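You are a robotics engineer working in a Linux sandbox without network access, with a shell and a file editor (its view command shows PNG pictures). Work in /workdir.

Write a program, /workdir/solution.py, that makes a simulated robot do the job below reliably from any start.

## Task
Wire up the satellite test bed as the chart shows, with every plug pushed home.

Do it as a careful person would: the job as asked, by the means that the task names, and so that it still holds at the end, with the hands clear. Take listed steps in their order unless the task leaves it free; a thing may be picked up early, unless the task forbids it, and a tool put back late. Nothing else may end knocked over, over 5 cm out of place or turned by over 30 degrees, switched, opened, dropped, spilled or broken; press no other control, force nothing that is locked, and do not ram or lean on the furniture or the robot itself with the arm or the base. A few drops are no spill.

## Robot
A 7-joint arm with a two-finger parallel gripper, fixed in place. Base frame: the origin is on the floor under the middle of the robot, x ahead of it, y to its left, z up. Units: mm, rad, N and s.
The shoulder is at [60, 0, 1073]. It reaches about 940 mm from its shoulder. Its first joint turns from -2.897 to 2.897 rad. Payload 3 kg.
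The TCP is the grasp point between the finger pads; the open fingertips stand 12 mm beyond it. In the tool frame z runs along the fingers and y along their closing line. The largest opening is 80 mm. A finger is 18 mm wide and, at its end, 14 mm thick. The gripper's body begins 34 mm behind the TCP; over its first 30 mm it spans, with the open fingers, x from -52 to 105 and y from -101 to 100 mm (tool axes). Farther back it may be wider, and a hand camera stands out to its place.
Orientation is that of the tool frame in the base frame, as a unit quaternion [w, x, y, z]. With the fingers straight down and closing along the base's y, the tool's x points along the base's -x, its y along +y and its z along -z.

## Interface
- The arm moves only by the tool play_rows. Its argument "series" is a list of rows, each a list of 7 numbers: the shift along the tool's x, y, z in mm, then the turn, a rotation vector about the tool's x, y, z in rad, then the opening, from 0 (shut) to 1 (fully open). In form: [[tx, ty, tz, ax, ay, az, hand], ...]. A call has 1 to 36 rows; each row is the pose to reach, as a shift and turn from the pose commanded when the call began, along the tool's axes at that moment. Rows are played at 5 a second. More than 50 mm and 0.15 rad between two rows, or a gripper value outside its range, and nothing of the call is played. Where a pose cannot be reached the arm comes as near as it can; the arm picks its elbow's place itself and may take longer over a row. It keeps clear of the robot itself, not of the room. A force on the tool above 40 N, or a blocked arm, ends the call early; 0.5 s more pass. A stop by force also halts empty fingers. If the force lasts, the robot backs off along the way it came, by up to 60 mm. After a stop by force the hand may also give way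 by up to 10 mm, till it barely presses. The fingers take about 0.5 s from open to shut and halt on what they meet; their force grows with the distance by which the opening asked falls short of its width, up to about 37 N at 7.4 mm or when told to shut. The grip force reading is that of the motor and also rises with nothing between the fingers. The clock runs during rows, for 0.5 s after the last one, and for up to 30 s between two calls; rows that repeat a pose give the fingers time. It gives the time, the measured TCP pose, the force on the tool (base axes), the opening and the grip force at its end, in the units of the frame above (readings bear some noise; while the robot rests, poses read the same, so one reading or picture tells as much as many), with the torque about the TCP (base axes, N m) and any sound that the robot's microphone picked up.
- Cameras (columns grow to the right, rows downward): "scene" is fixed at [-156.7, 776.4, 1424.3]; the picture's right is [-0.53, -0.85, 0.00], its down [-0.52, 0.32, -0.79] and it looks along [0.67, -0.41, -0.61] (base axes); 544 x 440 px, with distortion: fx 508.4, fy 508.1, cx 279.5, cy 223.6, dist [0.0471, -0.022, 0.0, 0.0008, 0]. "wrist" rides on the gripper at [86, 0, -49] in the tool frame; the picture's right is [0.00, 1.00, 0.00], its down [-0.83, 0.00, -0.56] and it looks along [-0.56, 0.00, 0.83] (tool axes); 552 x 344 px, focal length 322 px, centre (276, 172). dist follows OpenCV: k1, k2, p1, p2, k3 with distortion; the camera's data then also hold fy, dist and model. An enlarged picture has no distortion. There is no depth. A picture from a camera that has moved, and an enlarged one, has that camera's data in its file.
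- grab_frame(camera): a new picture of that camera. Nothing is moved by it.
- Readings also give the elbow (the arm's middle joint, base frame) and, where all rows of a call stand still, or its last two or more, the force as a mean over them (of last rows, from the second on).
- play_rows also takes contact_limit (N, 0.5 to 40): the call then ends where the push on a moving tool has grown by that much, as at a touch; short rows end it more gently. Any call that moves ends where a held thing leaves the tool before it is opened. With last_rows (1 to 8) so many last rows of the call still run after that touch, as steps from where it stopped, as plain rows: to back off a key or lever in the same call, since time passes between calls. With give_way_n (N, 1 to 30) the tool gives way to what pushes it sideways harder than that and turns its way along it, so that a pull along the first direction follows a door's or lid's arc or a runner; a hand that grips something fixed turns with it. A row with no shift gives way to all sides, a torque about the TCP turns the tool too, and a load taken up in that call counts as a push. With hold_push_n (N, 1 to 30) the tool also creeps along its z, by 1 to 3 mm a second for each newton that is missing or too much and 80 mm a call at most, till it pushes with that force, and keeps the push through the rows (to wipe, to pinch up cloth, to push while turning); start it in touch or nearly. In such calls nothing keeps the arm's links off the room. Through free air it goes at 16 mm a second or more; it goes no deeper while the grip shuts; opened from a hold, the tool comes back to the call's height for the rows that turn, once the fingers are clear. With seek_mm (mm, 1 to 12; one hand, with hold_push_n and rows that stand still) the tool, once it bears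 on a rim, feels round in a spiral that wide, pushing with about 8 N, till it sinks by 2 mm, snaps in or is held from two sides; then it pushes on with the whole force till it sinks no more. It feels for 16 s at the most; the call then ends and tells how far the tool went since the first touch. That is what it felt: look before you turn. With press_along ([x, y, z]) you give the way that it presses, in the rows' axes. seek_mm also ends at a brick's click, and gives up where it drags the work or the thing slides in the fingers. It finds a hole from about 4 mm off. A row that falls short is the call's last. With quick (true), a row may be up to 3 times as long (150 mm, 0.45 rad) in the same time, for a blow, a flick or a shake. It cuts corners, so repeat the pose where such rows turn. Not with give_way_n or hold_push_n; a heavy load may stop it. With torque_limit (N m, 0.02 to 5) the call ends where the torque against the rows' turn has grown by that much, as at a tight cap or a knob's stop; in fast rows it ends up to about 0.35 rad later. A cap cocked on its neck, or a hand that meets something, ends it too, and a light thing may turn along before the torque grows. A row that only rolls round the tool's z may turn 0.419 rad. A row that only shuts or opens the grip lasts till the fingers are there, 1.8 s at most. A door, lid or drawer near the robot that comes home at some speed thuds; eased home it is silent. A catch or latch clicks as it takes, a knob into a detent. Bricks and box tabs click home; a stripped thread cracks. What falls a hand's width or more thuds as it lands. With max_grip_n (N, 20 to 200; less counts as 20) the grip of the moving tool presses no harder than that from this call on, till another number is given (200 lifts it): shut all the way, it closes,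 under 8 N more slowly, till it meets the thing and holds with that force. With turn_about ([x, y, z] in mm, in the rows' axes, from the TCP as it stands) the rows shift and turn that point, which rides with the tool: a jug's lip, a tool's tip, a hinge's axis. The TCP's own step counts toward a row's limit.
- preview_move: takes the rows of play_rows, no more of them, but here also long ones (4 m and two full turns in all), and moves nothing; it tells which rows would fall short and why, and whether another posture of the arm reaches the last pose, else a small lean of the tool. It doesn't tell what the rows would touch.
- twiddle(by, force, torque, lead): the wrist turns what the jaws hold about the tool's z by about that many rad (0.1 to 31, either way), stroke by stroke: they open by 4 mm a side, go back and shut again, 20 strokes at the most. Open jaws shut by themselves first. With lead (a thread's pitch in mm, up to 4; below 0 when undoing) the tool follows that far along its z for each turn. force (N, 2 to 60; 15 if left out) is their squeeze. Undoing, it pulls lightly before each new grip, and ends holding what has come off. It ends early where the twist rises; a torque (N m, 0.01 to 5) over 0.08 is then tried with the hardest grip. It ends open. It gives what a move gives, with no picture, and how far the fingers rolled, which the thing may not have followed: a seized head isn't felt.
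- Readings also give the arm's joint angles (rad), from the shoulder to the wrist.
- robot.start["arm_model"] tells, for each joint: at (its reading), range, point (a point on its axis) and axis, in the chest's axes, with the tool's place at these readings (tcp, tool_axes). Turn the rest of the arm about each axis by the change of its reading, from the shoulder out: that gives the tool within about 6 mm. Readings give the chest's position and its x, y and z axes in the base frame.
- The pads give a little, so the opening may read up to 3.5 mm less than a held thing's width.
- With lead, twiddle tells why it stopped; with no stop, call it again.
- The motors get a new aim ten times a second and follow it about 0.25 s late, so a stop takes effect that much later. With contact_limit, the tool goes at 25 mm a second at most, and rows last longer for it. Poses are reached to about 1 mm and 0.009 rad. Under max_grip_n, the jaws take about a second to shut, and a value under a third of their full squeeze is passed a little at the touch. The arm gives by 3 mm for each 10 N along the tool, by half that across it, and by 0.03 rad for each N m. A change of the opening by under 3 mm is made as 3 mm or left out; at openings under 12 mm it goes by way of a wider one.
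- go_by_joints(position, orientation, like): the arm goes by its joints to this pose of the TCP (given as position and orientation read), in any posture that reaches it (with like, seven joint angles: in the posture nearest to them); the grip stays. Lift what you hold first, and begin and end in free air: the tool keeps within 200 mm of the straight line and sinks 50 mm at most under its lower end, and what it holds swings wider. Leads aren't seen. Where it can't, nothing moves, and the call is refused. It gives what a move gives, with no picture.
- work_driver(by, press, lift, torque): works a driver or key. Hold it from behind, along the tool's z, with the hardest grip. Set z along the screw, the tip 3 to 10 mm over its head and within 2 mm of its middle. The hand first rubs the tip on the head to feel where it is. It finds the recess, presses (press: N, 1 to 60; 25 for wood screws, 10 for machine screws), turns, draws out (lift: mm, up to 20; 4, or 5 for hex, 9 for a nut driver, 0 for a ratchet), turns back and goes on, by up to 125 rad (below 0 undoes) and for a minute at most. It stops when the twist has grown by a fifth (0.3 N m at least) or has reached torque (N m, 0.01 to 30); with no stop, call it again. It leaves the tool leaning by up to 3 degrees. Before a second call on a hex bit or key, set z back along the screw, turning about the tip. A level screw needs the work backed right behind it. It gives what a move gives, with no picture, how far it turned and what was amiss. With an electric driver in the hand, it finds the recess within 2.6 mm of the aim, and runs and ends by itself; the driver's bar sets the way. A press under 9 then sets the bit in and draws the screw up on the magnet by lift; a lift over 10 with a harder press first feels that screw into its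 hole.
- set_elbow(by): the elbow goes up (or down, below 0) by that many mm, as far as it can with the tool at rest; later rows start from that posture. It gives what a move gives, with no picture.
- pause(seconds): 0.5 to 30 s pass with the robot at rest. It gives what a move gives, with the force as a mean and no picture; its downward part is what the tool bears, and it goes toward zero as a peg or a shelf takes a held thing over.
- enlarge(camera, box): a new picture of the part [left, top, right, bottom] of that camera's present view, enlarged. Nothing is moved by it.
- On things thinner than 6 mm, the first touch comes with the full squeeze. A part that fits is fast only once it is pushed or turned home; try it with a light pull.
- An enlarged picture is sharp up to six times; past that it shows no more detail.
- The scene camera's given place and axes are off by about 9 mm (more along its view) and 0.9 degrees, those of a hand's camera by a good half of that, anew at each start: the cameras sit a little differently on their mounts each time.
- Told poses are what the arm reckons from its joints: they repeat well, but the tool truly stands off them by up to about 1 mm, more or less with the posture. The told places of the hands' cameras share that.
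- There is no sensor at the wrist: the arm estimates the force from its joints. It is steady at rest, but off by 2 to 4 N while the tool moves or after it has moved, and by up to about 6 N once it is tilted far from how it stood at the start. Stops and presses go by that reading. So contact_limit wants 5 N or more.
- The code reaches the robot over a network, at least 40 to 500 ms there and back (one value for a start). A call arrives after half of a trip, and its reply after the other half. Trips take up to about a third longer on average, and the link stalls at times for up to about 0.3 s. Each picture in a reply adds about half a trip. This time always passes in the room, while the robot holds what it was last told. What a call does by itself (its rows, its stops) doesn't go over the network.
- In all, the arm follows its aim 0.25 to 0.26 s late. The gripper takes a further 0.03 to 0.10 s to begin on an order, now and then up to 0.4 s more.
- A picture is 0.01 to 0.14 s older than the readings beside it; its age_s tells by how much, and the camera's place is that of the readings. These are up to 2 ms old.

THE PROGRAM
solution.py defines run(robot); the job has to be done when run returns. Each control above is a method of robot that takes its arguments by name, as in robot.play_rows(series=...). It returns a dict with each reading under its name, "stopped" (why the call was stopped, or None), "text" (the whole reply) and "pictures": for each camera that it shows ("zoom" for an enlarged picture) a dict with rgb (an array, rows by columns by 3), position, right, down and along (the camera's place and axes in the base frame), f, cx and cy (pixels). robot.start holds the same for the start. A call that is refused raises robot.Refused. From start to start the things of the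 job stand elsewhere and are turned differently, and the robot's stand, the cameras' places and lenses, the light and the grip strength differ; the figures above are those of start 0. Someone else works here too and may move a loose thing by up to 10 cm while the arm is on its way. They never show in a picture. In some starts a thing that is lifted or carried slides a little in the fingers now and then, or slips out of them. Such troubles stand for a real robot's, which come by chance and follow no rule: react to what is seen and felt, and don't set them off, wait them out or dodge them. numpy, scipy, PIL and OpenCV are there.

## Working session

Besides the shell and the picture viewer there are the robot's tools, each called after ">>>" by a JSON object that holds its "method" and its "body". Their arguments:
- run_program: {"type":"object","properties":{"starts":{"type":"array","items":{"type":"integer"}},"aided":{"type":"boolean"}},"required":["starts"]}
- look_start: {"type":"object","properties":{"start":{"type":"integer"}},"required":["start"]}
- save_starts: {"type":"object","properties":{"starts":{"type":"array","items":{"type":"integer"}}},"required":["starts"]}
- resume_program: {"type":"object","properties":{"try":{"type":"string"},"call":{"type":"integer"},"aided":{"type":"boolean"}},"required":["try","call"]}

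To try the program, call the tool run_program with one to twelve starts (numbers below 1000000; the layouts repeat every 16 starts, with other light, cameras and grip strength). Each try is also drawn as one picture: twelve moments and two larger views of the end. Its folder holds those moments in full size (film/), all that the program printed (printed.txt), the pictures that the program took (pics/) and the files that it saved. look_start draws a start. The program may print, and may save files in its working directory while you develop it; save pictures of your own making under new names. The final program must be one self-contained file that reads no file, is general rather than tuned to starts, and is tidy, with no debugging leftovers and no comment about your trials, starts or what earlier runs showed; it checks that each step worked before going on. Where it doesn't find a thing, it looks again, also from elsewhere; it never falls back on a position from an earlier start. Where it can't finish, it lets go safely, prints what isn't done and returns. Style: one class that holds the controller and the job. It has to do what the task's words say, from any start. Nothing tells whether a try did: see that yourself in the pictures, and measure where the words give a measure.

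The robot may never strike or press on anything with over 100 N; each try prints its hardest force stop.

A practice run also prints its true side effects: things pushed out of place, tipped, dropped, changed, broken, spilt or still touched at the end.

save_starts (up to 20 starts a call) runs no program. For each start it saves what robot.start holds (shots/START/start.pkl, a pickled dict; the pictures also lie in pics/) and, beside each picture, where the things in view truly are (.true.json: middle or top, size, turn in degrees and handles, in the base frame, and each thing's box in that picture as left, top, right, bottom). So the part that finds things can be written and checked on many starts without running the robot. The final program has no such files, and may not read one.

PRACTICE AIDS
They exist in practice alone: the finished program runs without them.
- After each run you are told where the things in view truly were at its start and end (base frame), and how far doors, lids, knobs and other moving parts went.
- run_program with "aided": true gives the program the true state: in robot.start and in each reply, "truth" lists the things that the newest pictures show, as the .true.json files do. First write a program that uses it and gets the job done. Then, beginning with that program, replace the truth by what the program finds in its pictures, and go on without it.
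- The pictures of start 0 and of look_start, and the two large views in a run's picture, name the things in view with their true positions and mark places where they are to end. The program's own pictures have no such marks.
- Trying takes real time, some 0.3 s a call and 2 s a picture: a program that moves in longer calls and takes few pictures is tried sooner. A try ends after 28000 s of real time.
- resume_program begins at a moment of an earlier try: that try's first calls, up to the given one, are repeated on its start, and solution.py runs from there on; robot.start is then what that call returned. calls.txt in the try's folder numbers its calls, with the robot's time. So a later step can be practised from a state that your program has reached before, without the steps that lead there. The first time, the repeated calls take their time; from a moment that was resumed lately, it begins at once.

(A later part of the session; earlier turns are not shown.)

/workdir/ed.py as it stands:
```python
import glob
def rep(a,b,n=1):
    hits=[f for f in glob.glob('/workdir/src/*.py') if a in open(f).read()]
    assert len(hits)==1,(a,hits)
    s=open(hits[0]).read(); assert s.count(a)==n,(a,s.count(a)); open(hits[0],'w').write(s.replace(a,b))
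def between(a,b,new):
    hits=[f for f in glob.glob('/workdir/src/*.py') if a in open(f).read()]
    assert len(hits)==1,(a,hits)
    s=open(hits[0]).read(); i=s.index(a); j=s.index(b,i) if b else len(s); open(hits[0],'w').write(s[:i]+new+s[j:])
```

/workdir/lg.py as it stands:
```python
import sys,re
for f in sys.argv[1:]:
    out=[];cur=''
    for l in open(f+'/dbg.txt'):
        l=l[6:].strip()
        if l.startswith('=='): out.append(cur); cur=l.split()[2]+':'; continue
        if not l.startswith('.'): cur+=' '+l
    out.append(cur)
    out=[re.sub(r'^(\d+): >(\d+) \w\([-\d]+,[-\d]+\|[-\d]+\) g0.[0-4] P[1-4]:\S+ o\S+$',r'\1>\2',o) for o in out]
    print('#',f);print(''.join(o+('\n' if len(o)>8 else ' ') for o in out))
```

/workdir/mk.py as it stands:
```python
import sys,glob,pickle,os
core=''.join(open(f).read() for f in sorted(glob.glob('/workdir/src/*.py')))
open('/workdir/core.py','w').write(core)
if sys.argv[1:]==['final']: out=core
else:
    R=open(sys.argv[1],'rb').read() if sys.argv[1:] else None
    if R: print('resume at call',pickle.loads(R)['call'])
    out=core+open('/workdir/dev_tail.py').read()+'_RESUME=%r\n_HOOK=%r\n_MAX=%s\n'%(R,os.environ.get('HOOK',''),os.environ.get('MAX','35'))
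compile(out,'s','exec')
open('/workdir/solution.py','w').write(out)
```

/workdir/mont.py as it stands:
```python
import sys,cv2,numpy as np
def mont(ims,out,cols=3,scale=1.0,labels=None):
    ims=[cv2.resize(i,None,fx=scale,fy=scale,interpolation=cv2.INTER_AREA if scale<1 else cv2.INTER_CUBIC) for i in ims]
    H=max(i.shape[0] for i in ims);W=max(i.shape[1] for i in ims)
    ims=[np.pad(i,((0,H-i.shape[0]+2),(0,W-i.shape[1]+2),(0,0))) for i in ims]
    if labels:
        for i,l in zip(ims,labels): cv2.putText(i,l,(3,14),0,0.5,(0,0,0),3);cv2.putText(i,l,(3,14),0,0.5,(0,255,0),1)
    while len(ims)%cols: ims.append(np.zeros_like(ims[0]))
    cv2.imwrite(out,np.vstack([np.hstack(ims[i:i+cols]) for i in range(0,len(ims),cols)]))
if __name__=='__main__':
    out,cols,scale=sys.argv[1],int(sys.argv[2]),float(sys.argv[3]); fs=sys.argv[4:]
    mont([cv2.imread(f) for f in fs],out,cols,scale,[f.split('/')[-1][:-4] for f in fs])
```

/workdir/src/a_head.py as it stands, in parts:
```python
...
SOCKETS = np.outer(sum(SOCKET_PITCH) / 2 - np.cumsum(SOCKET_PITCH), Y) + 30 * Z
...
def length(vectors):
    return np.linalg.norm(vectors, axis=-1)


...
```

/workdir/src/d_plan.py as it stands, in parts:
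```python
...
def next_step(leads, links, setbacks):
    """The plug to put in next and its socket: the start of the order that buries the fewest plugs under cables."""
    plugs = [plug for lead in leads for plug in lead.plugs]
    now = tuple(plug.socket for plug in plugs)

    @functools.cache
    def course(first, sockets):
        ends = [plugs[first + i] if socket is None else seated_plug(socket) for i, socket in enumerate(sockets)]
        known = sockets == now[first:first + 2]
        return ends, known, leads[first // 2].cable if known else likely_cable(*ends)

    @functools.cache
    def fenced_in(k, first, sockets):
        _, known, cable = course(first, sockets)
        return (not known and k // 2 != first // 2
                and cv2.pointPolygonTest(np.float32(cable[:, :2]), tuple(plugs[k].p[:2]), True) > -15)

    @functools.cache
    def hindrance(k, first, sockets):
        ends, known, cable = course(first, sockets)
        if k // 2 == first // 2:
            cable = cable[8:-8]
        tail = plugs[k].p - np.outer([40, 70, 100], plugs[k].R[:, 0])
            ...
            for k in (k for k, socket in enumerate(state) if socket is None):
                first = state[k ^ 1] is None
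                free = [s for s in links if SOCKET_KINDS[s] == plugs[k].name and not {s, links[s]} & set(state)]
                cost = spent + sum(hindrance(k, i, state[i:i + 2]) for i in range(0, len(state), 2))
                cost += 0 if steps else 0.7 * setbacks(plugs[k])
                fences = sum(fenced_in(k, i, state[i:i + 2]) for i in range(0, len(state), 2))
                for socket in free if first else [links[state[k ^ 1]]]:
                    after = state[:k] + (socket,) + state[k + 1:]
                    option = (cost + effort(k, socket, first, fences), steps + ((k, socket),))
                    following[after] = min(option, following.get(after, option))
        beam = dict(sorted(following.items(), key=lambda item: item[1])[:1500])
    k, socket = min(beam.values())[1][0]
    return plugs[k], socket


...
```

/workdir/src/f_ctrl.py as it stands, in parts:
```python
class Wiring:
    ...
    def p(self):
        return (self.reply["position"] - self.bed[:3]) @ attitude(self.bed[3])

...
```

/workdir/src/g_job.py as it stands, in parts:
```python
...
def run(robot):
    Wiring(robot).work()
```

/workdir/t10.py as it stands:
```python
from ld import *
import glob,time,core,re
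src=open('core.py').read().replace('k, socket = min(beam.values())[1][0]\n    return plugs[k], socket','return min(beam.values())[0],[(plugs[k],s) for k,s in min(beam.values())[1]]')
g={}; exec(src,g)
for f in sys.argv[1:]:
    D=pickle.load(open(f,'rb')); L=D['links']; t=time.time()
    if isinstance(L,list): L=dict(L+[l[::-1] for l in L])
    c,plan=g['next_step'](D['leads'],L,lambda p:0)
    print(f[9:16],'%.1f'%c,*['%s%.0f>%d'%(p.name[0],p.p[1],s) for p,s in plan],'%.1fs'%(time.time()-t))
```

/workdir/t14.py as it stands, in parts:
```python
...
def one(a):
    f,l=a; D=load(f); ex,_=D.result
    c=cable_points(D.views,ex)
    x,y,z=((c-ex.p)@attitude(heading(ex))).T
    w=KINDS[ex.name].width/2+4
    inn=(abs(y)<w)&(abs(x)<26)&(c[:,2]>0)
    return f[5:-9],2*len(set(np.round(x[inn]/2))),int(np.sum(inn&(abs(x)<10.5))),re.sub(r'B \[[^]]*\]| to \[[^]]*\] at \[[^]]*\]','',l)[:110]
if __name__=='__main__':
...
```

View /workdir/v/a.png

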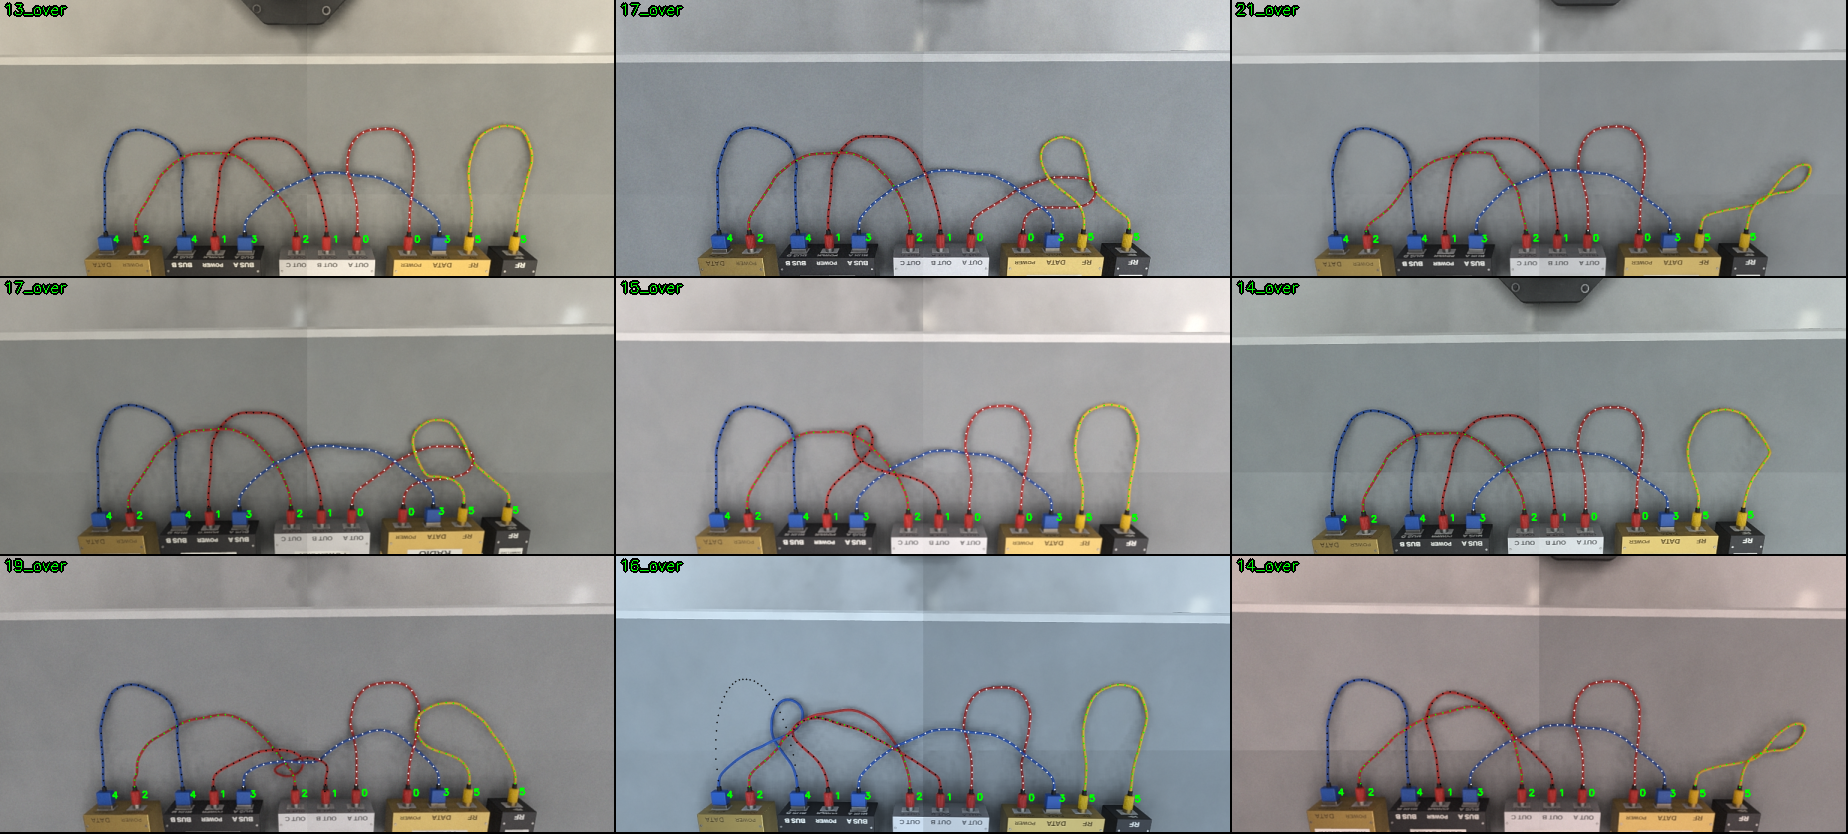

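View /workdir/v/b.png

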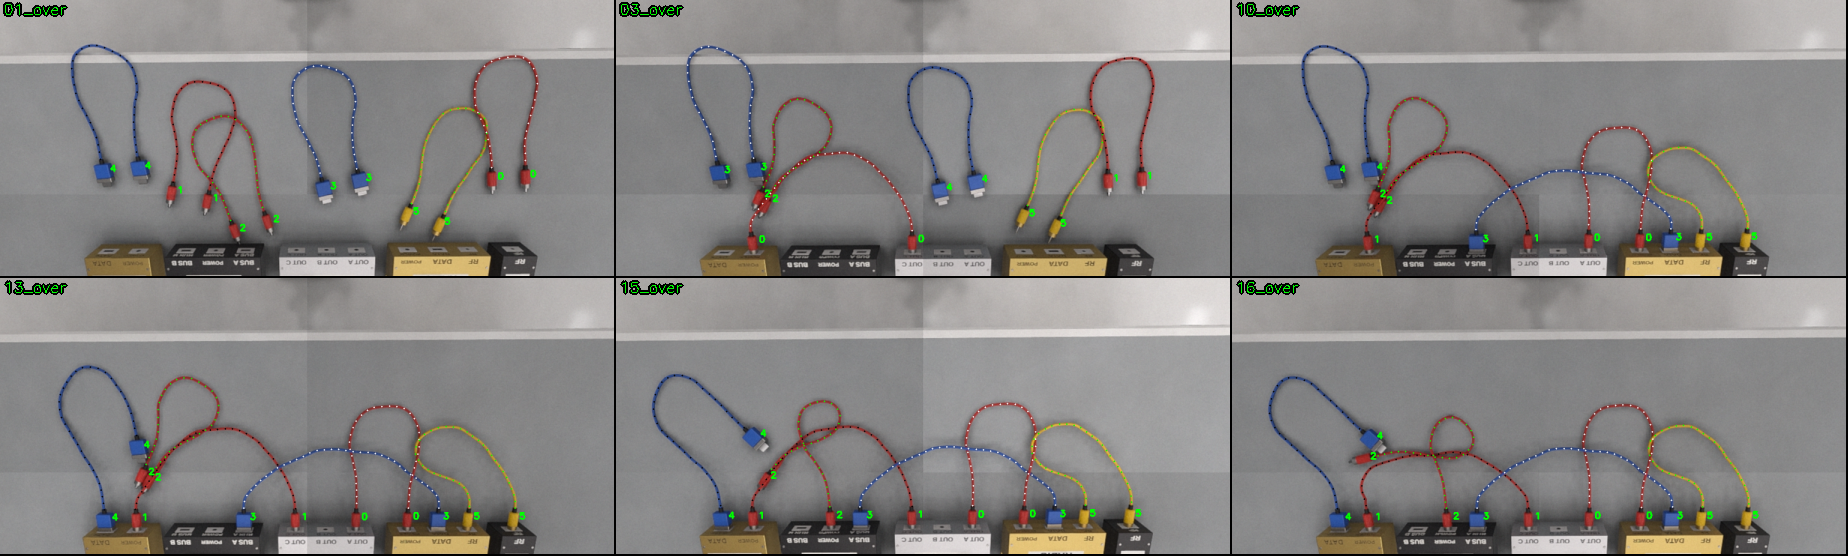

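```bash
cd /workdir && rm -rf src_023; cp -r src src_023; F=$(ls runs/014_*/01_over.pkl runs/016_*/01_over.pkl runs/018_start{26,28,32,39}/01_over.pkl); python mk.py; python t10.py $F > /tmp/p0.txt; python - <<'E'
from ed import *
rep('''    @functools.cache
    def effort(k, socket, first, fences):
        plug, mate = plugs[k], plugs[k ^ 1]
        way = (length(plug.p - SOCKETS[socket]) / 250) ** 2 * (1 + 2 * fences)
''','''    @functools.cache
    def on_the_way(k, socket):
        right, left = sorted([plugs[k].p[1], SOCKETS[socket, 1]])
        return [i for i, other in enumerate(plugs) if i // 2 != k // 2 and right < other.p[1] < left]

    @functools.cache
    def effort(k, socket, first, fences):
        plug, mate = plugs[k], plugs[k ^ 1]
        way = (length(plug.p - SOCKETS[socket]) / 250) ** 2 * (1 + 2 * fences)
''')
rep('''                    option = (cost + effort(k, socket, first, fences), steps + ((k, socket),))
''','''                    swept_along = sum(state[i] is None for i in on_the_way(k, socket))
                    option = (cost + effort(k, socket, first, fences) + 0.8 * swept_along ** 2, steps + ((k, socket),))
''')
E
python mk.py; python t10.py $F > /tmp/p1.txt; paste -d'\n' /tmp/p0.txt /tmp/p1.txt
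```

```text
start17 22.0 r292>4 y242>0 y184>1 b76>2 r-124>8 r-66>5 r-230>10 b18>7 r350>3 r-174>6 b-328>9 b-386>11 0.9s
start17 26.0 r292>4 y242>0 y184>1 b76>2 r-124>8 r-66>5 r-230>10 b18>7 r-174>6 r350>3 b-328>9 b-386>11 1.0s
start18 22.9 r-82>6 b-298>9 b-346>11 r-142>10 r-92>8 y222>0 y164>1 b52>7 r-22>5 b110>2 r280>4 r336>3 0.9s
start18 26.9 r-82>6 b-298>9 b-346>11 r-142>10 r-92>8 y222>0 y164>1 b52>7 r-22>5 b110>2 r280>4 r336>3 1.0s
start20 23.3 r-64>6 b60>7 r176>4 r-176>5 r-236>8 r230>3 b-288>9 b-340>11 y240>0 r-86>10 y176>1 b116>2 0.8s
start20 26.5 r-64>6 b60>7 r176>4 r-176>5 r230>3 y240>0 y176>1 r-236>8 b-288>9 b-340>11 r-86>10 b116>2 1.0s
start22 14.9 y200>0 y152>1 b2>7 b54>2 r-60>5 r-190>6 r-108>8 r-246>10 b-296>9 r202>4 r262>3 b-356>11 0.9s
start22 23.7 y200>0 y152>1 b2>7 b54>2 r-60>5 r-190>6 r-108>8 r-246>10 r202>4 r262>3 b-296>9 b-356>11 1.0s
start37 33.6 y196>0 y144>1 b68>2 r-52>5 r-210>10 r-150>6 r-110>8 b-324>9 b-384>11 b10>7 r324>4 r380>3 0.9s
start37 34.4 y196>0 y144>1 b10>2 r-52>5 r-210>10 r-150>6 r-110>8 b68>7 b-324>9 r324>4 r380>3 b-384>11 1.0s
start47 16.4 b164>2 r-52>5 r-196>6 r-112>8 r-252>10 b108>7 r302>4 r360>3 b-320>9 b-378>11 y222>0 y166>1 0.8s
start47 20.1 b164>2 r-52>5 r-196>6 r-112>8 r-252>10 b108>7 b-320>9 b-378>11 y166>1 r302>4 r360>3 y222>0 1.0s
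start19 19.8 r290>4 y198>0 y144>1 r-214>10 b94>2 r-66>5 r-168>6 r-126>8 b38>7 r348>3 b-278>9 b-338>11 0.9s
start19 23.0 y198>0 y144>1 b94>2 r-66>5 r-168>6 r-126>8 r-214>10 b38>7 r290>4 r348>3 b-278>9 b-338>11 1.0s
start24 22.8 r-72>6 r-130>10 b24>7 r298>4 y222>0 y164>1 b82>2 r-172>5 r354>3 r-230>8 b-276>9 b-336>11 0.9s
start24 30.6 r-130>8 y222>0 y164>1 b82>2 r-72>5 b24>7 r298>4 r354>3 r-172>6 r-230>10 b-276>9 b-336>11 1.0s
start25 20.8 r-224>10 y238>0 y182>1 b128>2 r-66>5 r-174>6 r-126>8 b-294>9 b72>7 r296>4 r356>3 b-354>11 0.9s
start25 22.4 r-224>10 y238>0 y182>1 b128>2 r-66>5 r-174>6 r-126>8 b72>7 r296>4 r356>3 b-294>9 b-354>11 1.0s
start27 23.3 r-210>10 r-72>8 b32>7 r-18>5 b92>2 r-168>6 r266>4 r324>3 b-348>9 b-406>11 y200>0 y138>1 0.9s
start27 27.3 r-210>10 r-72>8 b32>7 r-18>5 r-168>6 b-348>9 r266>3 b-406>11 y138>1 b92>2 r324>4 y200>0 1.0s
start29 18.3 b-70>7 r276>4 y148>1 r338>3 y208>0 b-14>2 r-138>8 b-306>9 b-362>11 r-86>10 r-26>6 r-80>5 0.9s
start29 23.3 r-138>8 b-306>9 b-362>11 r-86>10 b-70>7 r276>4 y148>1 r338>3 y208>0 b-14>2 r-26>6 r-80>5 1.0s
start30 20.1 y150>1 r-34>6 b74>2 r-186>5 r-244>8 b-324>9 b-382>11 r-92>10 b26>7 r318>4 r378>3 y212>0 0.9s
start30 25.4 y150>1 r-244>10 r-92>8 b26>7 r-34>5 b74>2 r318>4 r378>3 r-186>6 b-324>9 y212>0 b-382>11 1.0s
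start26 17.5 r-24>6 b78>2 r-148>5 r-206>8 b-308>9 b-368>11 r-78>10 b24>7 r306>4 r362>3 y244>0 y184>1 0.9s
start26 27.1 b-308>9 r-206>10 b78>2 r-78>8 b24>7 r-24>5 r-148>6 r306>4 r362>3 b-368>11 y244>0 y184>1 1.0s
start28 20.1 r332>4 r-258>10 y242>0 y186>1 b86>2 r-52>5 r-198>6 r-112>8 b30>7 r382>3 b-290>9 b-348>11 0.9s
start28 27.8 r-258>10 r-52>5 r-198>6 r-112>8 b30>7 b-290>9 b-348>11 y242>1 r332>4 y186>0 b86>2 r382>3 1.0s
start32 23.9 r-70>6 r-122>10 y148>1 b32>7 b88>2 r314>4 r364>3 y206>0 r-154>5 r-208>8 b-344>9 b-404>11 0.9s
start32 29.4 y148>1 b88>2 r-70>3 r-122>4 r-208>10 b32>7 r-154>6 r364>5 b-344>9 b-404>11 r314>8 y206>0 1.1s
start39 17.2 r-118>8 b188>2 r-66>5 r-178>6 b-234>9 b-294>11 r-232>10 b130>7 y140>1 r324>4 r372>3 y202>0 0.9s
start39 20.4 b188>2 r-118>8 r-66>5 r-178>6 b-234>9 b-294>11 r-232>10 b130>7 y140>1 r324>4 r372>3 y202>0 1.0s
```

```bash
cd /workdir && F=$(ls runs/014_*/01_over.pkl runs/016_*/01_over.pkl runs/018_start{26,28,32,39}/01_over.pkl); python - <<'E'
from ed import *
between('''    def on_the_way(k, socket):''','''    @functools.cache
    def effort(''','''    def on_the_way(k, socket):
        right, left = sorted([plugs[k].p[1], SOCKETS[socket, 1]])
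        return [i for i, other in enumerate(plugs) if i // 2 != k // 2 and right < other.p[1] < left
                and length(leads[i // 2].cable[:, None] - leads[k // 2].cable).min() < 6]

''')
rep("0.8 * swept_along ** 2","0.7 * swept_along ** 2")
E
python mk.py; python t10.py $F > /tmp/p1.txt; python - <<'E'
for a,b in zip(open('/tmp/p0.txt'),open('/tmp/p1.txt')):
    if a.split()[2:-1]!=b.split()[2:-1]: print(a+b,end='')
E
```

```text
start20 23.3 r-64>6 b60>7 r176>4 r-176>5 r-236>8 r230>3 b-288>9 b-340>11 y240>0 r-86>10 y176>1 b116>2 0.8s
start20 24.7 r-64>6 b60>7 r176>4 r-176>5 r230>3 y240>0 r-236>8 y176>1 b-288>9 b-340>11 r-86>10 b116>2 1.1s
start22 14.9 y200>0 y152>1 b2>7 b54>2 r-60>5 r-190>6 r-108>8 r-246>10 b-296>9 r202>4 r262>3 b-356>11 0.9s
start22 15.6 y200>0 y152>1 b2>7 b54>2 r-60>5 r202>4 r262>3 r-190>6 r-108>8 r-246>10 b-296>9 b-356>11 1.0s
start47 16.4 b164>2 r-52>5 r-196>6 r-112>8 r-252>10 b108>7 r302>4 r360>3 b-320>9 b-378>11 y222>0 y166>1 0.8s
start47 17.1 b164>2 r-52>5 r-196>6 r-112>8 r-252>10 b108>7 r302>4 r360>3 y222>0 y166>1 b-320>9 b-378>11 1.0s
start19 19.8 r290>4 y198>0 y144>1 r-214>10 b94>2 r-66>5 r-168>6 r-126>8 b38>7 r348>3 b-278>9 b-338>11 0.9s
start19 20.5 r290>4 y198>0 y144>1 b94>2 r-66>5 r-168>6 r-126>8 r-214>10 b38>7 b-278>9 r348>3 b-338>11 1.0s
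start24 22.8 r-72>6 r-130>10 b24>7 r298>4 y222>0 y164>1 b82>2 r-172>5 r354>3 r-230>8 b-276>9 b-336>11 0.9s
start24 28.4 y222>0 y164>1 b82>2 r-72>6 r-130>10 b24>7 r-172>5 r298>4 r354>3 r-230>8 b-276>9 b-336>11 1.0s
start29 18.3 b-70>7 r276>4 y148>1 r338>3 y208>0 b-14>2 r-138>8 b-306>9 b-362>11 r-86>10 r-26>6 r-80>5 0.9s
start29 18.5 r-138>8 b-306>9 b-362>11 r-86>10 b-70>7 r276>4 y148>1 r338>3 y208>0 b-14>2 r-26>6 r-80>5 1.1s
start32 23.9 r-70>6 r-122>10 y148>1 b32>7 b88>2 r314>4 r364>3 y206>0 r-154>5 r-208>8 b-344>9 b-404>11 0.9s
start32 25.4 y148>1 b88>2 r-70>3 r-122>4 r-208>10 b32>7 r-154>6 r364>5 b-344>9 b-404>11 r314>8 y206>0 1.0s
```

```bash
cd /workdir && F=$(ls runs/014_*/01_over.pkl runs/016_*/01_over.pkl runs/018_start{26,28,32,39}/01_over.pkl); python - <<'E'
from ed import *
rep("0.7 * swept_along ** 2","1.2 * swept_along ** 2")
rep("SOCKETS[socket]) / 250) ** 2 * (1 + 2 * fences)","SOCKETS[socket]) / 200) ** 2 * (1 + 1.3 * fences)")
E
python mk.py; python t10.py $F > /tmp/p1.txt; python - <<'E'
for a,b in zip(open('/tmp/p0.txt'),open('/tmp/p1.txt')):
    if set(a.split()[2:-1])!=set(b.split()[2:-1]): print(a+b,end='')
E
python t10.py runs/023_start{40,65}/0[12]_over.pkl runs/021_start49/01_over.pkl
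```

```text
start37 33.6 y196>0 y144>1 b68>2 r-52>5 r-210>10 r-150>6 r-110>8 b-324>9 b-384>11 b10>7 r324>4 r380>3 0.9s
start37 35.4 r-52>6 r-110>10 y196>0 y144>1 r-150>8 b68>2 b10>7 r-210>5 b-324>9 r324>4 r380>3 b-384>11 0.9s
start24 22.8 r-72>6 r-130>10 b24>7 r298>4 y222>0 y164>1 b82>2 r-172>5 r354>3 r-230>8 b-276>9 b-336>11 0.9s
start24 32.2 r-130>8 y222>0 y164>1 b82>2 r-72>5 b24>7 r-172>6 r-230>10 b-276>9 r298>4 b-336>11 r354>3 1.0s
start32 23.9 r-70>6 r-122>10 y148>1 b32>7 b88>2 r314>4 r364>3 y206>0 r-154>5 r-208>8 b-344>9 b-404>11 0.9s
start32 29.9 r-122>8 y148>1 b32>7 b88>2 r314>4 r364>3 y206>0 r-70>5 r-208>10 r-154>6 b-344>9 b-404>11 1.1s
start40 31.1 r-130>8 y218>0 y164>1 b82>2 r-72>5 b24>7 r298>4 r350>3 r-172>6 r-230>10 b-278>9 b-336>11 1.0s
start40 32.5 y218>0 y164>1 b82>2 r-130>10 b24>7 r-172>5 r-230>8 r298>4 r350>3 b-278>9 b-338>11 0.7s
start65 25.0 r292>4 y242>0 y184>1 b76>2 r-124>8 r-66>5 r-230>10 b16>7 r350>3 r-174>6 b-328>9 b-386>11 1.0s
start65 26.9 y242>0 y182>1 b76>2 r-124>8 r-66>5 r-230>10 b16>7 r334>3 r-174>6 b-330>9 b-388>11 0.6s
start49 25.0 r292>4 y244>0 y184>1 b76>2 r-124>8 r-66>5 r-228>10 b18>7 r350>3 r-174>6 b-328>9 b-386>11 1.1s
```

>>> {"method": "run_program", "body": {"starts": [48,56,81,85,93,46]}}

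```text
start 48: the program ran to its end; ended at 1179 s after 574 calls; force stops 0; side effects: none; picture: runs/024_start48/film.png
truly, at the start (base frame, mm): yellow coax lead middle [314.0, 332.0, 743.0]; yellow coax plug middle [362.0, 446.0, 747.0], turned -37.0 degrees; yellow coax plug middle [409.0, 411.0, 747.0], turned -37.0 degrees; red power lead middle [244.0, 430.0, 743.0]; red power plug middle [241.0, 551.0, 747.0], turned -13.0 degrees; red power plug middle [299.0, 538.0, 747.0], turned -13.0 degrees; red power lead middle [596.0, 190.0, 744.0]; red power plug middle [609.0, 305.0, 747.0], turned -19.0 degrees; red power plug middle [666.0, 285.0, 747.0], turned -19.0 degrees; red power lead middle [534.0, 129.0, 743.0]; red power plug middle [630.0, 203.0, 747.0], turned -67.0 degrees; red power plug middle [653.0, 148.0, 747.0], turned -67.0 degrees; blue data lead middle [457.0, 288.0, 743.0]; blue data plug middle [486.0, 405.0, 747.0], turned -28.0 degrees; blue data plug middle [539.0, 377.0, 747.0], turned -28.0 degrees; blue data lead middle [737.0, 34.0, 743.0]
truly, at the end (base frame, mm): yellow coax lead middle [308.0, 518.0, 754.0]; yellow coax plug middle [362.0, 632.0, 770.0], turned -45.0 degrees; yellow coax plug middle [416.0, 578.0, 770.0], turned -45.0 degrees; red power lead middle [435.0, 392.0, 754.0]; red power plug middle [485.0, 506.0, 770.0], turned -45.0 degrees; red power plug middle [545.0, 446.0, 770.0], turned -45.0 degrees; red power lead middle [583.0, 257.0, 754.0]; red power plug middle [580.0, 411.0, 770.0], turned -45.0 degrees; red power plug middle [711.0, 280.0, 770.0], turned -45.0 degrees; red power lead middle [629.0, 241.0, 758.0]; red power plug middle [615.0, 375.0, 770.0], turned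 -45.0 degrees; red power plug middle [803.0, 188.0, 770.0], turned -45.0 degrees; blue data lead middle [508.0, 365.0, 757.0]; blue data plug middle [449.0, 541.0, 770.0], turned -44.0 degrees; blue data plug middle [675.0, 315.0, 770.0], turned -46.0 degrees; blue data lead middle [709.0, 118.0, 754.0]
The test bed is wired as the chart shows, with every plug home.

start 56: the program ran to its end; ended at 1071 s after 637 calls; force stops 0; side effects: none; picture: runs/024_start56/film.png
truly, at the start (base frame, mm): yellow coax lead middle [270.0, 596.0, 743.0]; yellow coax plug middle [364.0, 676.0, 747.0], turned -64.0 degrees; yellow coax plug middle [390.0, 623.0, 747.0], turned -64.0 degrees; red power lead middle [160.0, 598.0, 744.0]; red power plug middle [208.0, 711.0, 747.0], turned -35.0 degrees; red power plug middle [249.0, 675.0, 747.0], turned -35.0 degrees; red power lead middle [531.0, 348.0, 744.0]; red power plug middle [562.0, 465.0, 747.0], turned -29.0 degrees; red power plug middle [613.0, 436.0, 747.0], turned -29.0 degrees; red power lead middle [521.0, 282.0, 743.0]; red power plug middle [607.0, 367.0, 747.0], turned -60.0 degrees; red power plug middle [637.0, 315.0, 747.0], turned -60.0 degrees; blue data lead middle [366.0, 407.0, 743.0]; blue data plug middle [402.0, 523.0, 747.0], turned -32.0 degrees; blue data plug middle [453.0, 491.0, 747.0], turned -32.0 degrees; blue data lead middle [586.0, 145.0, 743.0]
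truly, at the end (base frame, mm): yellow coax lead middle [307.0, 655.0, 765.0]; yellow coax plug middle [292.0, 773.0, 770.0], turned -45.0 degrees; yellow coax plug middle [345.0, 720.0, 770.0], turned -45.0 degrees; red power lead middle [359.0, 540.0, 751.0]; red power plug middle [414.0, 647.0, 770.0], turned -45.0 degrees; red power plug middle [474.0, 587.0, 770.0], turned -45.0 degrees; red power lead middle [562.0, 359.0, 751.0]; red power plug middle [545.0, 517.0, 770.0], turned -45.0 degrees; red power plug middle [731.0, 330.0, 770.0], turned -48.0 degrees; red power lead middle [518.0, 463.0, 765.0]; red power plug middle [510.0, 552.0, 771.0], turned -44.0 degrees; red power plug middle [640.0, 421.0, 770.0], turned -45.0 degrees; blue data lead middle [439.0, 526.0, 760.0]; blue data plug middle [379.0, 683.0, 770.0], turned -45.0 degrees; blue data plug middle [605.0, 456.0, 770.0], turned -46.0 degrees; blue data lead middle [642.0, 256.0, 753.0]
The test bed is wired as the chart shows, with every plug home.

start 81: the program ran to its end; ended at 1022 s after 583 calls; force stops 0; side effects: none; picture: runs/024_start81/film.png
truly, at the start (base frame, mm): yellow coax lead middle [248.0, 579.0, 743.0]; yellow coax plug middle [328.0, 673.0, 747.0], turned -54.0 degrees; yellow coax plug middle [363.0, 625.0, 747.0], turned -54.0 degrees; red power lead middle [146.0, 654.0, 743.0]; red power plug middle [236.0, 735.0, 747.0], turned -63.0 degrees; red power plug middle [264.0, 682.0, 747.0], turned -63.0 degrees; red power lead middle [512.0, 339.0, 743.0]; red power plug middle [545.0, 456.0, 747.0], turned -30.0 degrees; red power plug middle [597.0, 426.0, 747.0], turned -30.0 degrees; red power lead middle [564.0, 235.0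, 744.0]; red power plug middle [592.0, 353.0, 747.0], turned -27.0 degrees; red power plug middle [644.0, 326.0, 747.0], turned -28.0 degrees; blue data lead middle [329.0, 419.0, 743.0]; blue data plug middle [403.0, 515.0, 747.0], turned -52.0 degrees; blue data plug middle [440.0, 467.0, 747.0], turned -52.0 degrees; blue data lead middle [634.0, 175.0, 744.0]
truly, at the end (base frame, mm): yellow coax lead middle [234.0, 663.0, 754.0]; yellow coax plug middle [292.0, 773.0, 770.0], turned -45.0 degrees; yellow coax plug middle [345.0, 720.0, 770.0], turned -45.0 degrees; red power lead middle [363.0, 534.0, 753.0]; red power plug middle [414.0, 647.0, 771.0], turned -45.0 degrees; red power plug middle [474.0, 588.0, 770.0], turned -46.0 degrees; red power lead middle [497.0, 407.0, 751.0]; red power plug middle [510.0, 552.0, 770.0], turned -45.0 degrees; red power plug middle [640.0, 421.0, 769.0], turned -46.0 degrees; red power lead middle [566.0, 362.0, 754.0]; red power plug middle [545.0, 517.0, 770.0], turned -44.0 degrees; red power plug middle [732.0, 330.0, 770.0], turned -46.0 degrees; blue data lead middle [432.0, 509.0, 758.0]; blue data plug middle [378.0, 683.0, 770.0], turned -44.0 degrees; blue data plug middle [605.0, 457.0, 770.0], turned -46.0 degrees; blue data lead middle [632.0, 277.0, 754.0]
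The test bed is wired as the chart shows, with every plug home.

start 85: the program ran to its end; ended at 1176 s after 582 calls; force stops 0; side effects: none; picture: runs/024_start85/film.png
truly, at the start (base frame, mm): yellow coax lead middle [210.0, 598.0, 743.0]; yellow coax plug middle [314.0, 664.0, 747.0], turned -71.0 degrees; yellow coax plug middle [333.0, 607.0, 747.0], turned -71.0 degrees; red power lead middle [103.0, 723.0, 743.0]; red power plug middle [192.0, 805.0, 747.0], turned -62.0 degrees; red power plug middle [220.0, 752.0, 747.0], turned -62.0 degrees; red power lead middle [436.0, 436.0, 743.0]; red power plug middle [521.0, 522.0, 747.0], turned -59.0 degrees; red power plug middle [552.0, 471.0, 747.0], turned -59.0 degrees; red power lead middle [516.0, 354.0, 743.0]; red power plug middle [588.0, 450.0, 747.0], turned -51.0 degrees; red power plug middle [626.0, 404.0, 747.0], turned -51.0 degrees; blue data lead middle [338.0, 508.0, 743.0]; blue data plug middle [423.0, 595.0, 747.0], turned -59.0 degrees; blue data plug middle [454.0, 543.0, 747.0], turned -59.0 degrees; blue data lead middle [571.0, 141.0, 743.0]
truly, at the end (base frame, mm): yellow coax lead middle [210.0, 690.0, 751.0]; yellow coax plug middle [257.0, 808.0, 770.0], turned -44.0 degrees; yellow coax plug middle [310.0, 755.0, 770.0], turned -44.0 degrees; red power lead middle [325.0, 572.0, 753.0]; red power plug middle [379.0, 683.0, 770.0], turned -45.0 degrees; red power plug middle [439.0, 623.0, 770.0], turned -45.0 degrees; red power lead middle [525.0, 399.0, 755.0]; red power plug middle [510.0, 552.0, 770.0], turned -45.0 degrees; red power plug middle [697.0, 365.0, 770.0], turned -46.0 degrees; red power lead middle [485.0, 429.0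, 754.0]; red power plug middle [474.0, 587.0, 770.0], turned -44.0 degrees; red power plug middle [605.0, 457.0, 770.0], turned -45.0 degrees; blue data lead middle [397.0, 547.0, 754.0]; blue data plug middle [343.0, 718.0, 770.0], turned -45.0 degrees; blue data plug middle [570.0, 492.0, 770.0], turned -45.0 degrees; blue data lead middle [602.0, 296.0, 754.0]
The test bed is wired as the chart shows, with every plug home.

start 93: the program ran to its end; ended at 967 s after 577 calls; force stops 0; side effects: none; picture: runs/024_start93/film.png
truly, at the start (base frame, mm): yellow coax lead middle [339.0, 398.0, 743.0]; yellow coax plug middle [412.0, 498.0, 747.0], turned -50.0 degrees; yellow coax plug middle [450.0, 452.0, 747.0], turned -50.0 degrees; red power lead middle [259.0, 518.0, 743.0]; red power plug middle [342.0, 607.0, 747.0], turned -57.0 degrees; red power plug middle [374.0, 557.0, 747.0], turned -57.0 degrees; red power lead middle [490.0, 179.0, 743.0]; red power plug middle [537.0, 293.0, 747.0], turned -36.0 degrees; red power plug middle [585.0, 254.0, 747.0], turned -38.0 degrees; red power lead middle [477.0, 93.0, 741.0]; red power plug middle [524.0, 202.0, 747.0], turned -40.0 degrees; red power plug middle [572.0, 168.0, 747.0], turned -37.0 degrees; blue data lead middle [509.0, 286.0, 744.0]; blue data plug middle [597.0, 368.0, 747.0], turned -60.0 degrees; blue data plug middle [626.0, 315.0, 747.0], turned -60.0 degrees; blue data lead middle [691.0, -42.0, 743.0]
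truly, at the end (base frame, mm): yellow coax lead middle [290.0, 595.0, 758.0]; yellow coax plug middle [363.0, 632.0, 770.0], turned -45.0 degrees; yellow coax plug middle [416.0, 579.0, 770.0], turned -45.0 degrees; red power lead middle [435.0, 392.0, 752.0]; red power plug middle [485.0, 506.0, 770.0], turned -45.0 degrees; red power plug middle [545.0, 446.0, 770.0], turned -45.0 degrees; red power lead middle [637.0, 211.0, 757.0]; red power plug middle [616.0, 375.0, 770.0], turned -45.0 degrees; red power plug middle [803.0, 188.0, 770.0], turned -46.0 degrees; red power lead middle [570.0, 263.0, 753.0]; red power plug middle [580.0, 411.0, 770.0], turned -45.0 degrees; red power plug middle [711.0, 280.0, 770.0], turned -45.0 degrees; blue data lead middle [503.0, 368.0, 758.0]; blue data plug middle [449.0, 541.0, 770.0], turned -45.0 degrees; blue data plug middle [675.0, 315.0, 770.0], turned -46.0 degrees; blue data lead middle [711.0, 116.0, 753.0]
The test bed is wired as the chart shows, with every plug home.

start 46: the program ran to its end; ended at 1110 s after 568 calls; force stops 0; side effects: none; picture: runs/024_start46/film.png
truly, at the start (base frame, mm): yellow coax lead middle [222.0, 434.0, 744.0]; yellow coax plug middle [253.0, 556.0, 747.0], turned -26.0 degrees; yellow coax plug middle [306.0, 522.0, 747.0], turned -29.0 degrees; red power lead middle [159.0, 605.0, 743.0]; red power plug middle [187.0, 723.0, 747.0], turned -28.0 degrees; red power plug middle [240.0, 695.0, 747.0], turned -28.0 degrees; red power lead middle [434.0, 298.0, 743.0]; red power plug middle [462.0, 416.0, 747.0], turned -27.0 degrees; red power plug middle [515.0, 388.0, 747.0], turned -27.0 degrees; red power lead middle [555.0, 190.0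, 745.0]; red power plug middle [572.0, 311.0, 747.0], turned -22.0 degrees; red power plug middle [627.0, 285.0, 747.0], turned -23.0 degrees; blue data lead middle [275.0, 419.0, 743.0]; blue data plug middle [382.0, 487.0, 747.0], turned -71.0 degrees; blue data plug middle [389.0, 424.0, 747.0], turned -64.0 degrees; blue data lead middle [641.0, 128.0, 744.0]
truly, at the end (base frame, mm): yellow coax lead middle [202.0, 624.0, 754.0]; yellow coax plug middle [256.0, 738.0, 770.0], turned -45.0 degrees; yellow coax plug middle [310.0, 684.0, 770.0], turned -45.0 degrees; red power lead middle [329.0, 498.0, 754.0]; red power plug middle [379.0, 612.0, 770.0], turned -45.0 degrees; red power plug middle [439.0, 552.0, 770.0], turned -45.0 degrees; red power lead middle [531.0, 318.0, 757.0]; red power plug middle [510.0, 481.0, 770.0], turned -44.0 degrees; red power plug middle [697.0, 294.0, 770.0], turned -45.0 degrees; red power lead middle [474.0, 363.0, 753.0]; red power plug middle [474.0, 517.0, 770.0], turned -44.0 degrees; red power plug middle [605.0, 386.0, 770.0], turned -45.0 degrees; blue data lead middle [397.0, 474.0, 756.0]; blue data plug middle [343.0, 647.0, 770.0], turned -45.0 degrees; blue data plug middle [569.0, 421.0, 770.0], turned -45.0 degrees; blue data lead middle [587.0, 255.0, 755.0]
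The test bed is wired as the chart shows, with every plug home.
```

```bash
cd /workdir; cat > lg2.py <<'E'
import sys,re,subprocess
t=subprocess.run(['python','lg.py']+sys.argv[1:],capture_output=True,text=True).stdout
for l in t.splitlines():
    if l.startswith('#'): print('\n'+l,end=' '); continue
    l=re.sub(r'B \[[^]]*\] ?|VIEWS [23] | j \[.*','',l)
    if re.search(r'[A-Z]{3}|None|!',l): print('\n'+re.sub(r' to \[[^]]*\]','',l)[:230],end=' ')
    else: print(re.sub(r'(\d+): (>\d+).*',r'\1\2',l),end=' ')
E
python lg2.py runs/024_*
```

```text
# runs/024_start46  1>6 2>1 3>2 4>5 5>8 
6: >9 b(-69,-235,8.4|-53,6,-1) g3.5MAKESHIFT[0 -1 8]e0 PUT_DOWN 7>9 8>11 9>10 10>7 11>4 12>3 
13: >0 y(-91,258|1) g3.9TOW[-50 -1][-36 -0 6]e0 14>0 
15: o-0.1 o0.0 o-0.0 o-0.5 o-0.1 o-0.2 o-0.2 o-0.1 o0.0 o-0.4 o-0.1 o0.1 END real 1075 3-4 5-8 6-10 2-7 9-11 0-1  
# runs/024_start48  1>1 2>8 
3>7 4>6 5>5 6: >2 b(-30,114|33) g3.5MAKESHIFT[0 0 6]e0 PUT_DOWN 7>2 8>10 9>4 10>3 11>9 12>11 
13>0 14: o-0.5 o-0.3 o0.1 o-0.1 o0.2 o-0.1 o0.0 o0.1 o0.3 o0.7 PRESS_HOME -0.5 o0.5 o0.8 PRESS_HOME -0.3 END real 1124 3-4 5-8 6-10 2-7 9-11 0-1  
# runs/024_start56  1>0 2>6 3>10 4>7 5>4 6>1 7>2 8>3 
9: >5 r(-89,-266|-43) g5.9TOW[-107 24][-98 -57 5]e0 
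10: >8 r(-162,-247|-23) g3.9TOW[-45 21][-37 1 6]e0 
11>8 12: >5 r(-114,-259|-64) g9.1TOW[-19 46][-38 3 6]e0 ! in tow at [-131 -214 21] guard 
13>11 14: >5 r(-114,-250|-72) g8.8TOW[-11 49][-90 9 6]e0 15>5 
16>9 17: o-0.2 o-0.2 o0.0 o-0.2 o0.0 o-0.0 o-0.4 o-0.1 o-0.3 o-0.5 o0.2 o-0.1 END real 1199 3-4 5-8 6-10 2-7 9-11 0-1  
# runs/024_start81  1>4 2>0 3>1 4>2 5>8 6>10 7>5 8>7 9>6 10>3 11>9 
12: >11 b(-91,-384|-43) g0.0 FAILED holds_well (23.1) FAILED insert (23.1) ! in put_down at [-81 -337 15] guard PUT_DOWN 
13>11 14: o-0.6 o-0.3 o-0.3 o-0.4 o-0.7 o-0.6 o-0.5 o-0.5 o-0.6 o-0.3 o-0.3 o-0.4 END real 1079 3-4 5-8 6-10 2-7 9-11 0-1  
# runs/024_start85  1>6 2>10 3>0 4>1 5>7 6>2 7>5 8>8 
9: >4 r(-81,325|-17) g7.1FOULED[0 0 6]e0 PUT_DOWN 
10>4 11: >3 r(-41,371|56) g5.6TOW[-74 -82][-110 15 6]e0 ! in tow at [-184 211 18] guard 
12>3 13>9 14>11 15: o0.7 o0.0 o-0.0 o-0.0 o0.2 o0.1 o-0.1 o0.2 o0.0 o0.0 o-0.1 o0.0 END real 1133 3-4 5-8 6-10 2-7 9-11 0-1  
# runs/024_start93  1>8 2>9 3>11 4>10 5>7 6>4 7>1 8>3 9>0 10>2 
11: >6 r(-136,1|79) g7.1TOW[-19 -46][-125 26 6]e0 ! in <genexpr> at [-185 -118 16] guard FAILED close_on (18.2) 
12: >6 r(-136,1|79) g7.6TOW[-20 -46][-141 32 6]e0 ! in <genexpr> at [-196 -132 16] guard FAILED close_on (18.2) 
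13: >6 r(-136,1|80) g7.6FOULED[0 0 6]e0 ! in <genexpr> at [-136 1 16] guard FAILED close_on (22.2) 
14: UNWIND >6 r(-139,-1|84) g3.1[-1 1 10]e25 P3:-1.1 o-0.4 
15>5 16: o-0.5 o-0.6 o-0.4 o-0.3 o-0.3 o-0.1 o-0.1 o0.2 o-0.2 o-0.0 o0.3 o0.3 END real 1010 3-4 5-8 6-10 2-7 9-11 0-1  
```

```bash
cd /workdir && F=$(ls runs/014_*/01_over.pkl runs/016_*/01_over.pkl runs/018_start{26,28,32,39}/01_over.pkl runs/024_start56/0[12]_over.pkl); python t10.py $F > /tmp/p0.txt; sed -i 's/1.2 \* swept_along \*\* 2/2 * swept_along ** 2/' src/d_plan.py; python mk.py; python t10.py $F > /tmp/p1.txt; python - <<'E'
for a,b in zip(open('/tmp/p0.txt'),open('/tmp/p1.txt')):
    if a.split()[2:-1]!=b.split()[2:-1]: print(a+b,end='')
E
python mont.py v/a.png 3 0.6 $(for d in runs/024_*; do ls $d/*_over.png | tail -1; done)
```

```text
start22 18.9 y200>0 y152>1 b2>7 b54>2 r-60>5 r202>4 r-190>6 r-108>8 r-246>10 r262>3 b-296>9 b-356>11 1.0s
start22 19.5 y200>0 r-108>8 y152>1 b2>7 b54>2 r-60>5 r202>4 r-190>6 r-246>10 r262>3 b-296>9 b-356>11 0.9s
start47 21.0 b164>2 r-52>5 r-196>6 r-112>8 r-252>10 b108>7 r302>4 r360>3 b-320>9 b-378>11 y222>0 y166>1 0.9s
start47 21.7 y166>1 b164>2 r-52>5 r-196>6 r-112>8 r-252>10 b108>7 r302>4 r360>3 b-320>9 b-378>11 y222>0 0.9s
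start26 30.4 r-24>6 b78>2 r-148>5 r-206>8 b-308>9 b-368>11 r-78>10 b24>7 r306>4 r362>3 y244>0 y184>1 0.9s
start26 32.5 y184>1 r-24>6 b78>2 r-148>5 r-206>8 b-308>9 b-368>11 r-78>10 b24>7 r306>4 r362>3 y244>0 0.9s
start32 29.9 r-122>8 y148>1 b32>7 b88>2 r314>4 r364>3 y206>0 r-70>5 r-208>10 r-154>6 b-344>9 b-404>11 0.9s
start32 31.0 r-122>8 y148>1 b32>7 b88>2 b-344>9 r314>4 r364>3 r-70>5 r-208>10 r-154>6 b-404>11 y206>0 1.0s
start56 31.1 y222>0 y164>1 b84>2 r-128>8 r-72>5 b24>7 r298>4 r352>3 r-170>6 r-228>10 b-276>9 b-334>11 1.0s
start56 31.9 y222>0 r-128>8 y164>1 b84>2 r-72>5 b24>7 r298>4 r352>3 r-170>6 r-228>10 b-276>9 b-334>11 1.0s
start56 29.1 r-72>6 r-128>10 b24>7 r304>4 y166>1 b84>2 r352>3 r-170>5 r-228>8 b-276>9 b-334>11 0.8s
start56 30.0 r-128>8 r-72>5 b24>7 r304>4 y166>1 b84>2 r352>3 r-170>6 r-228>10 b-276>9 b-334>11 0.8s
```

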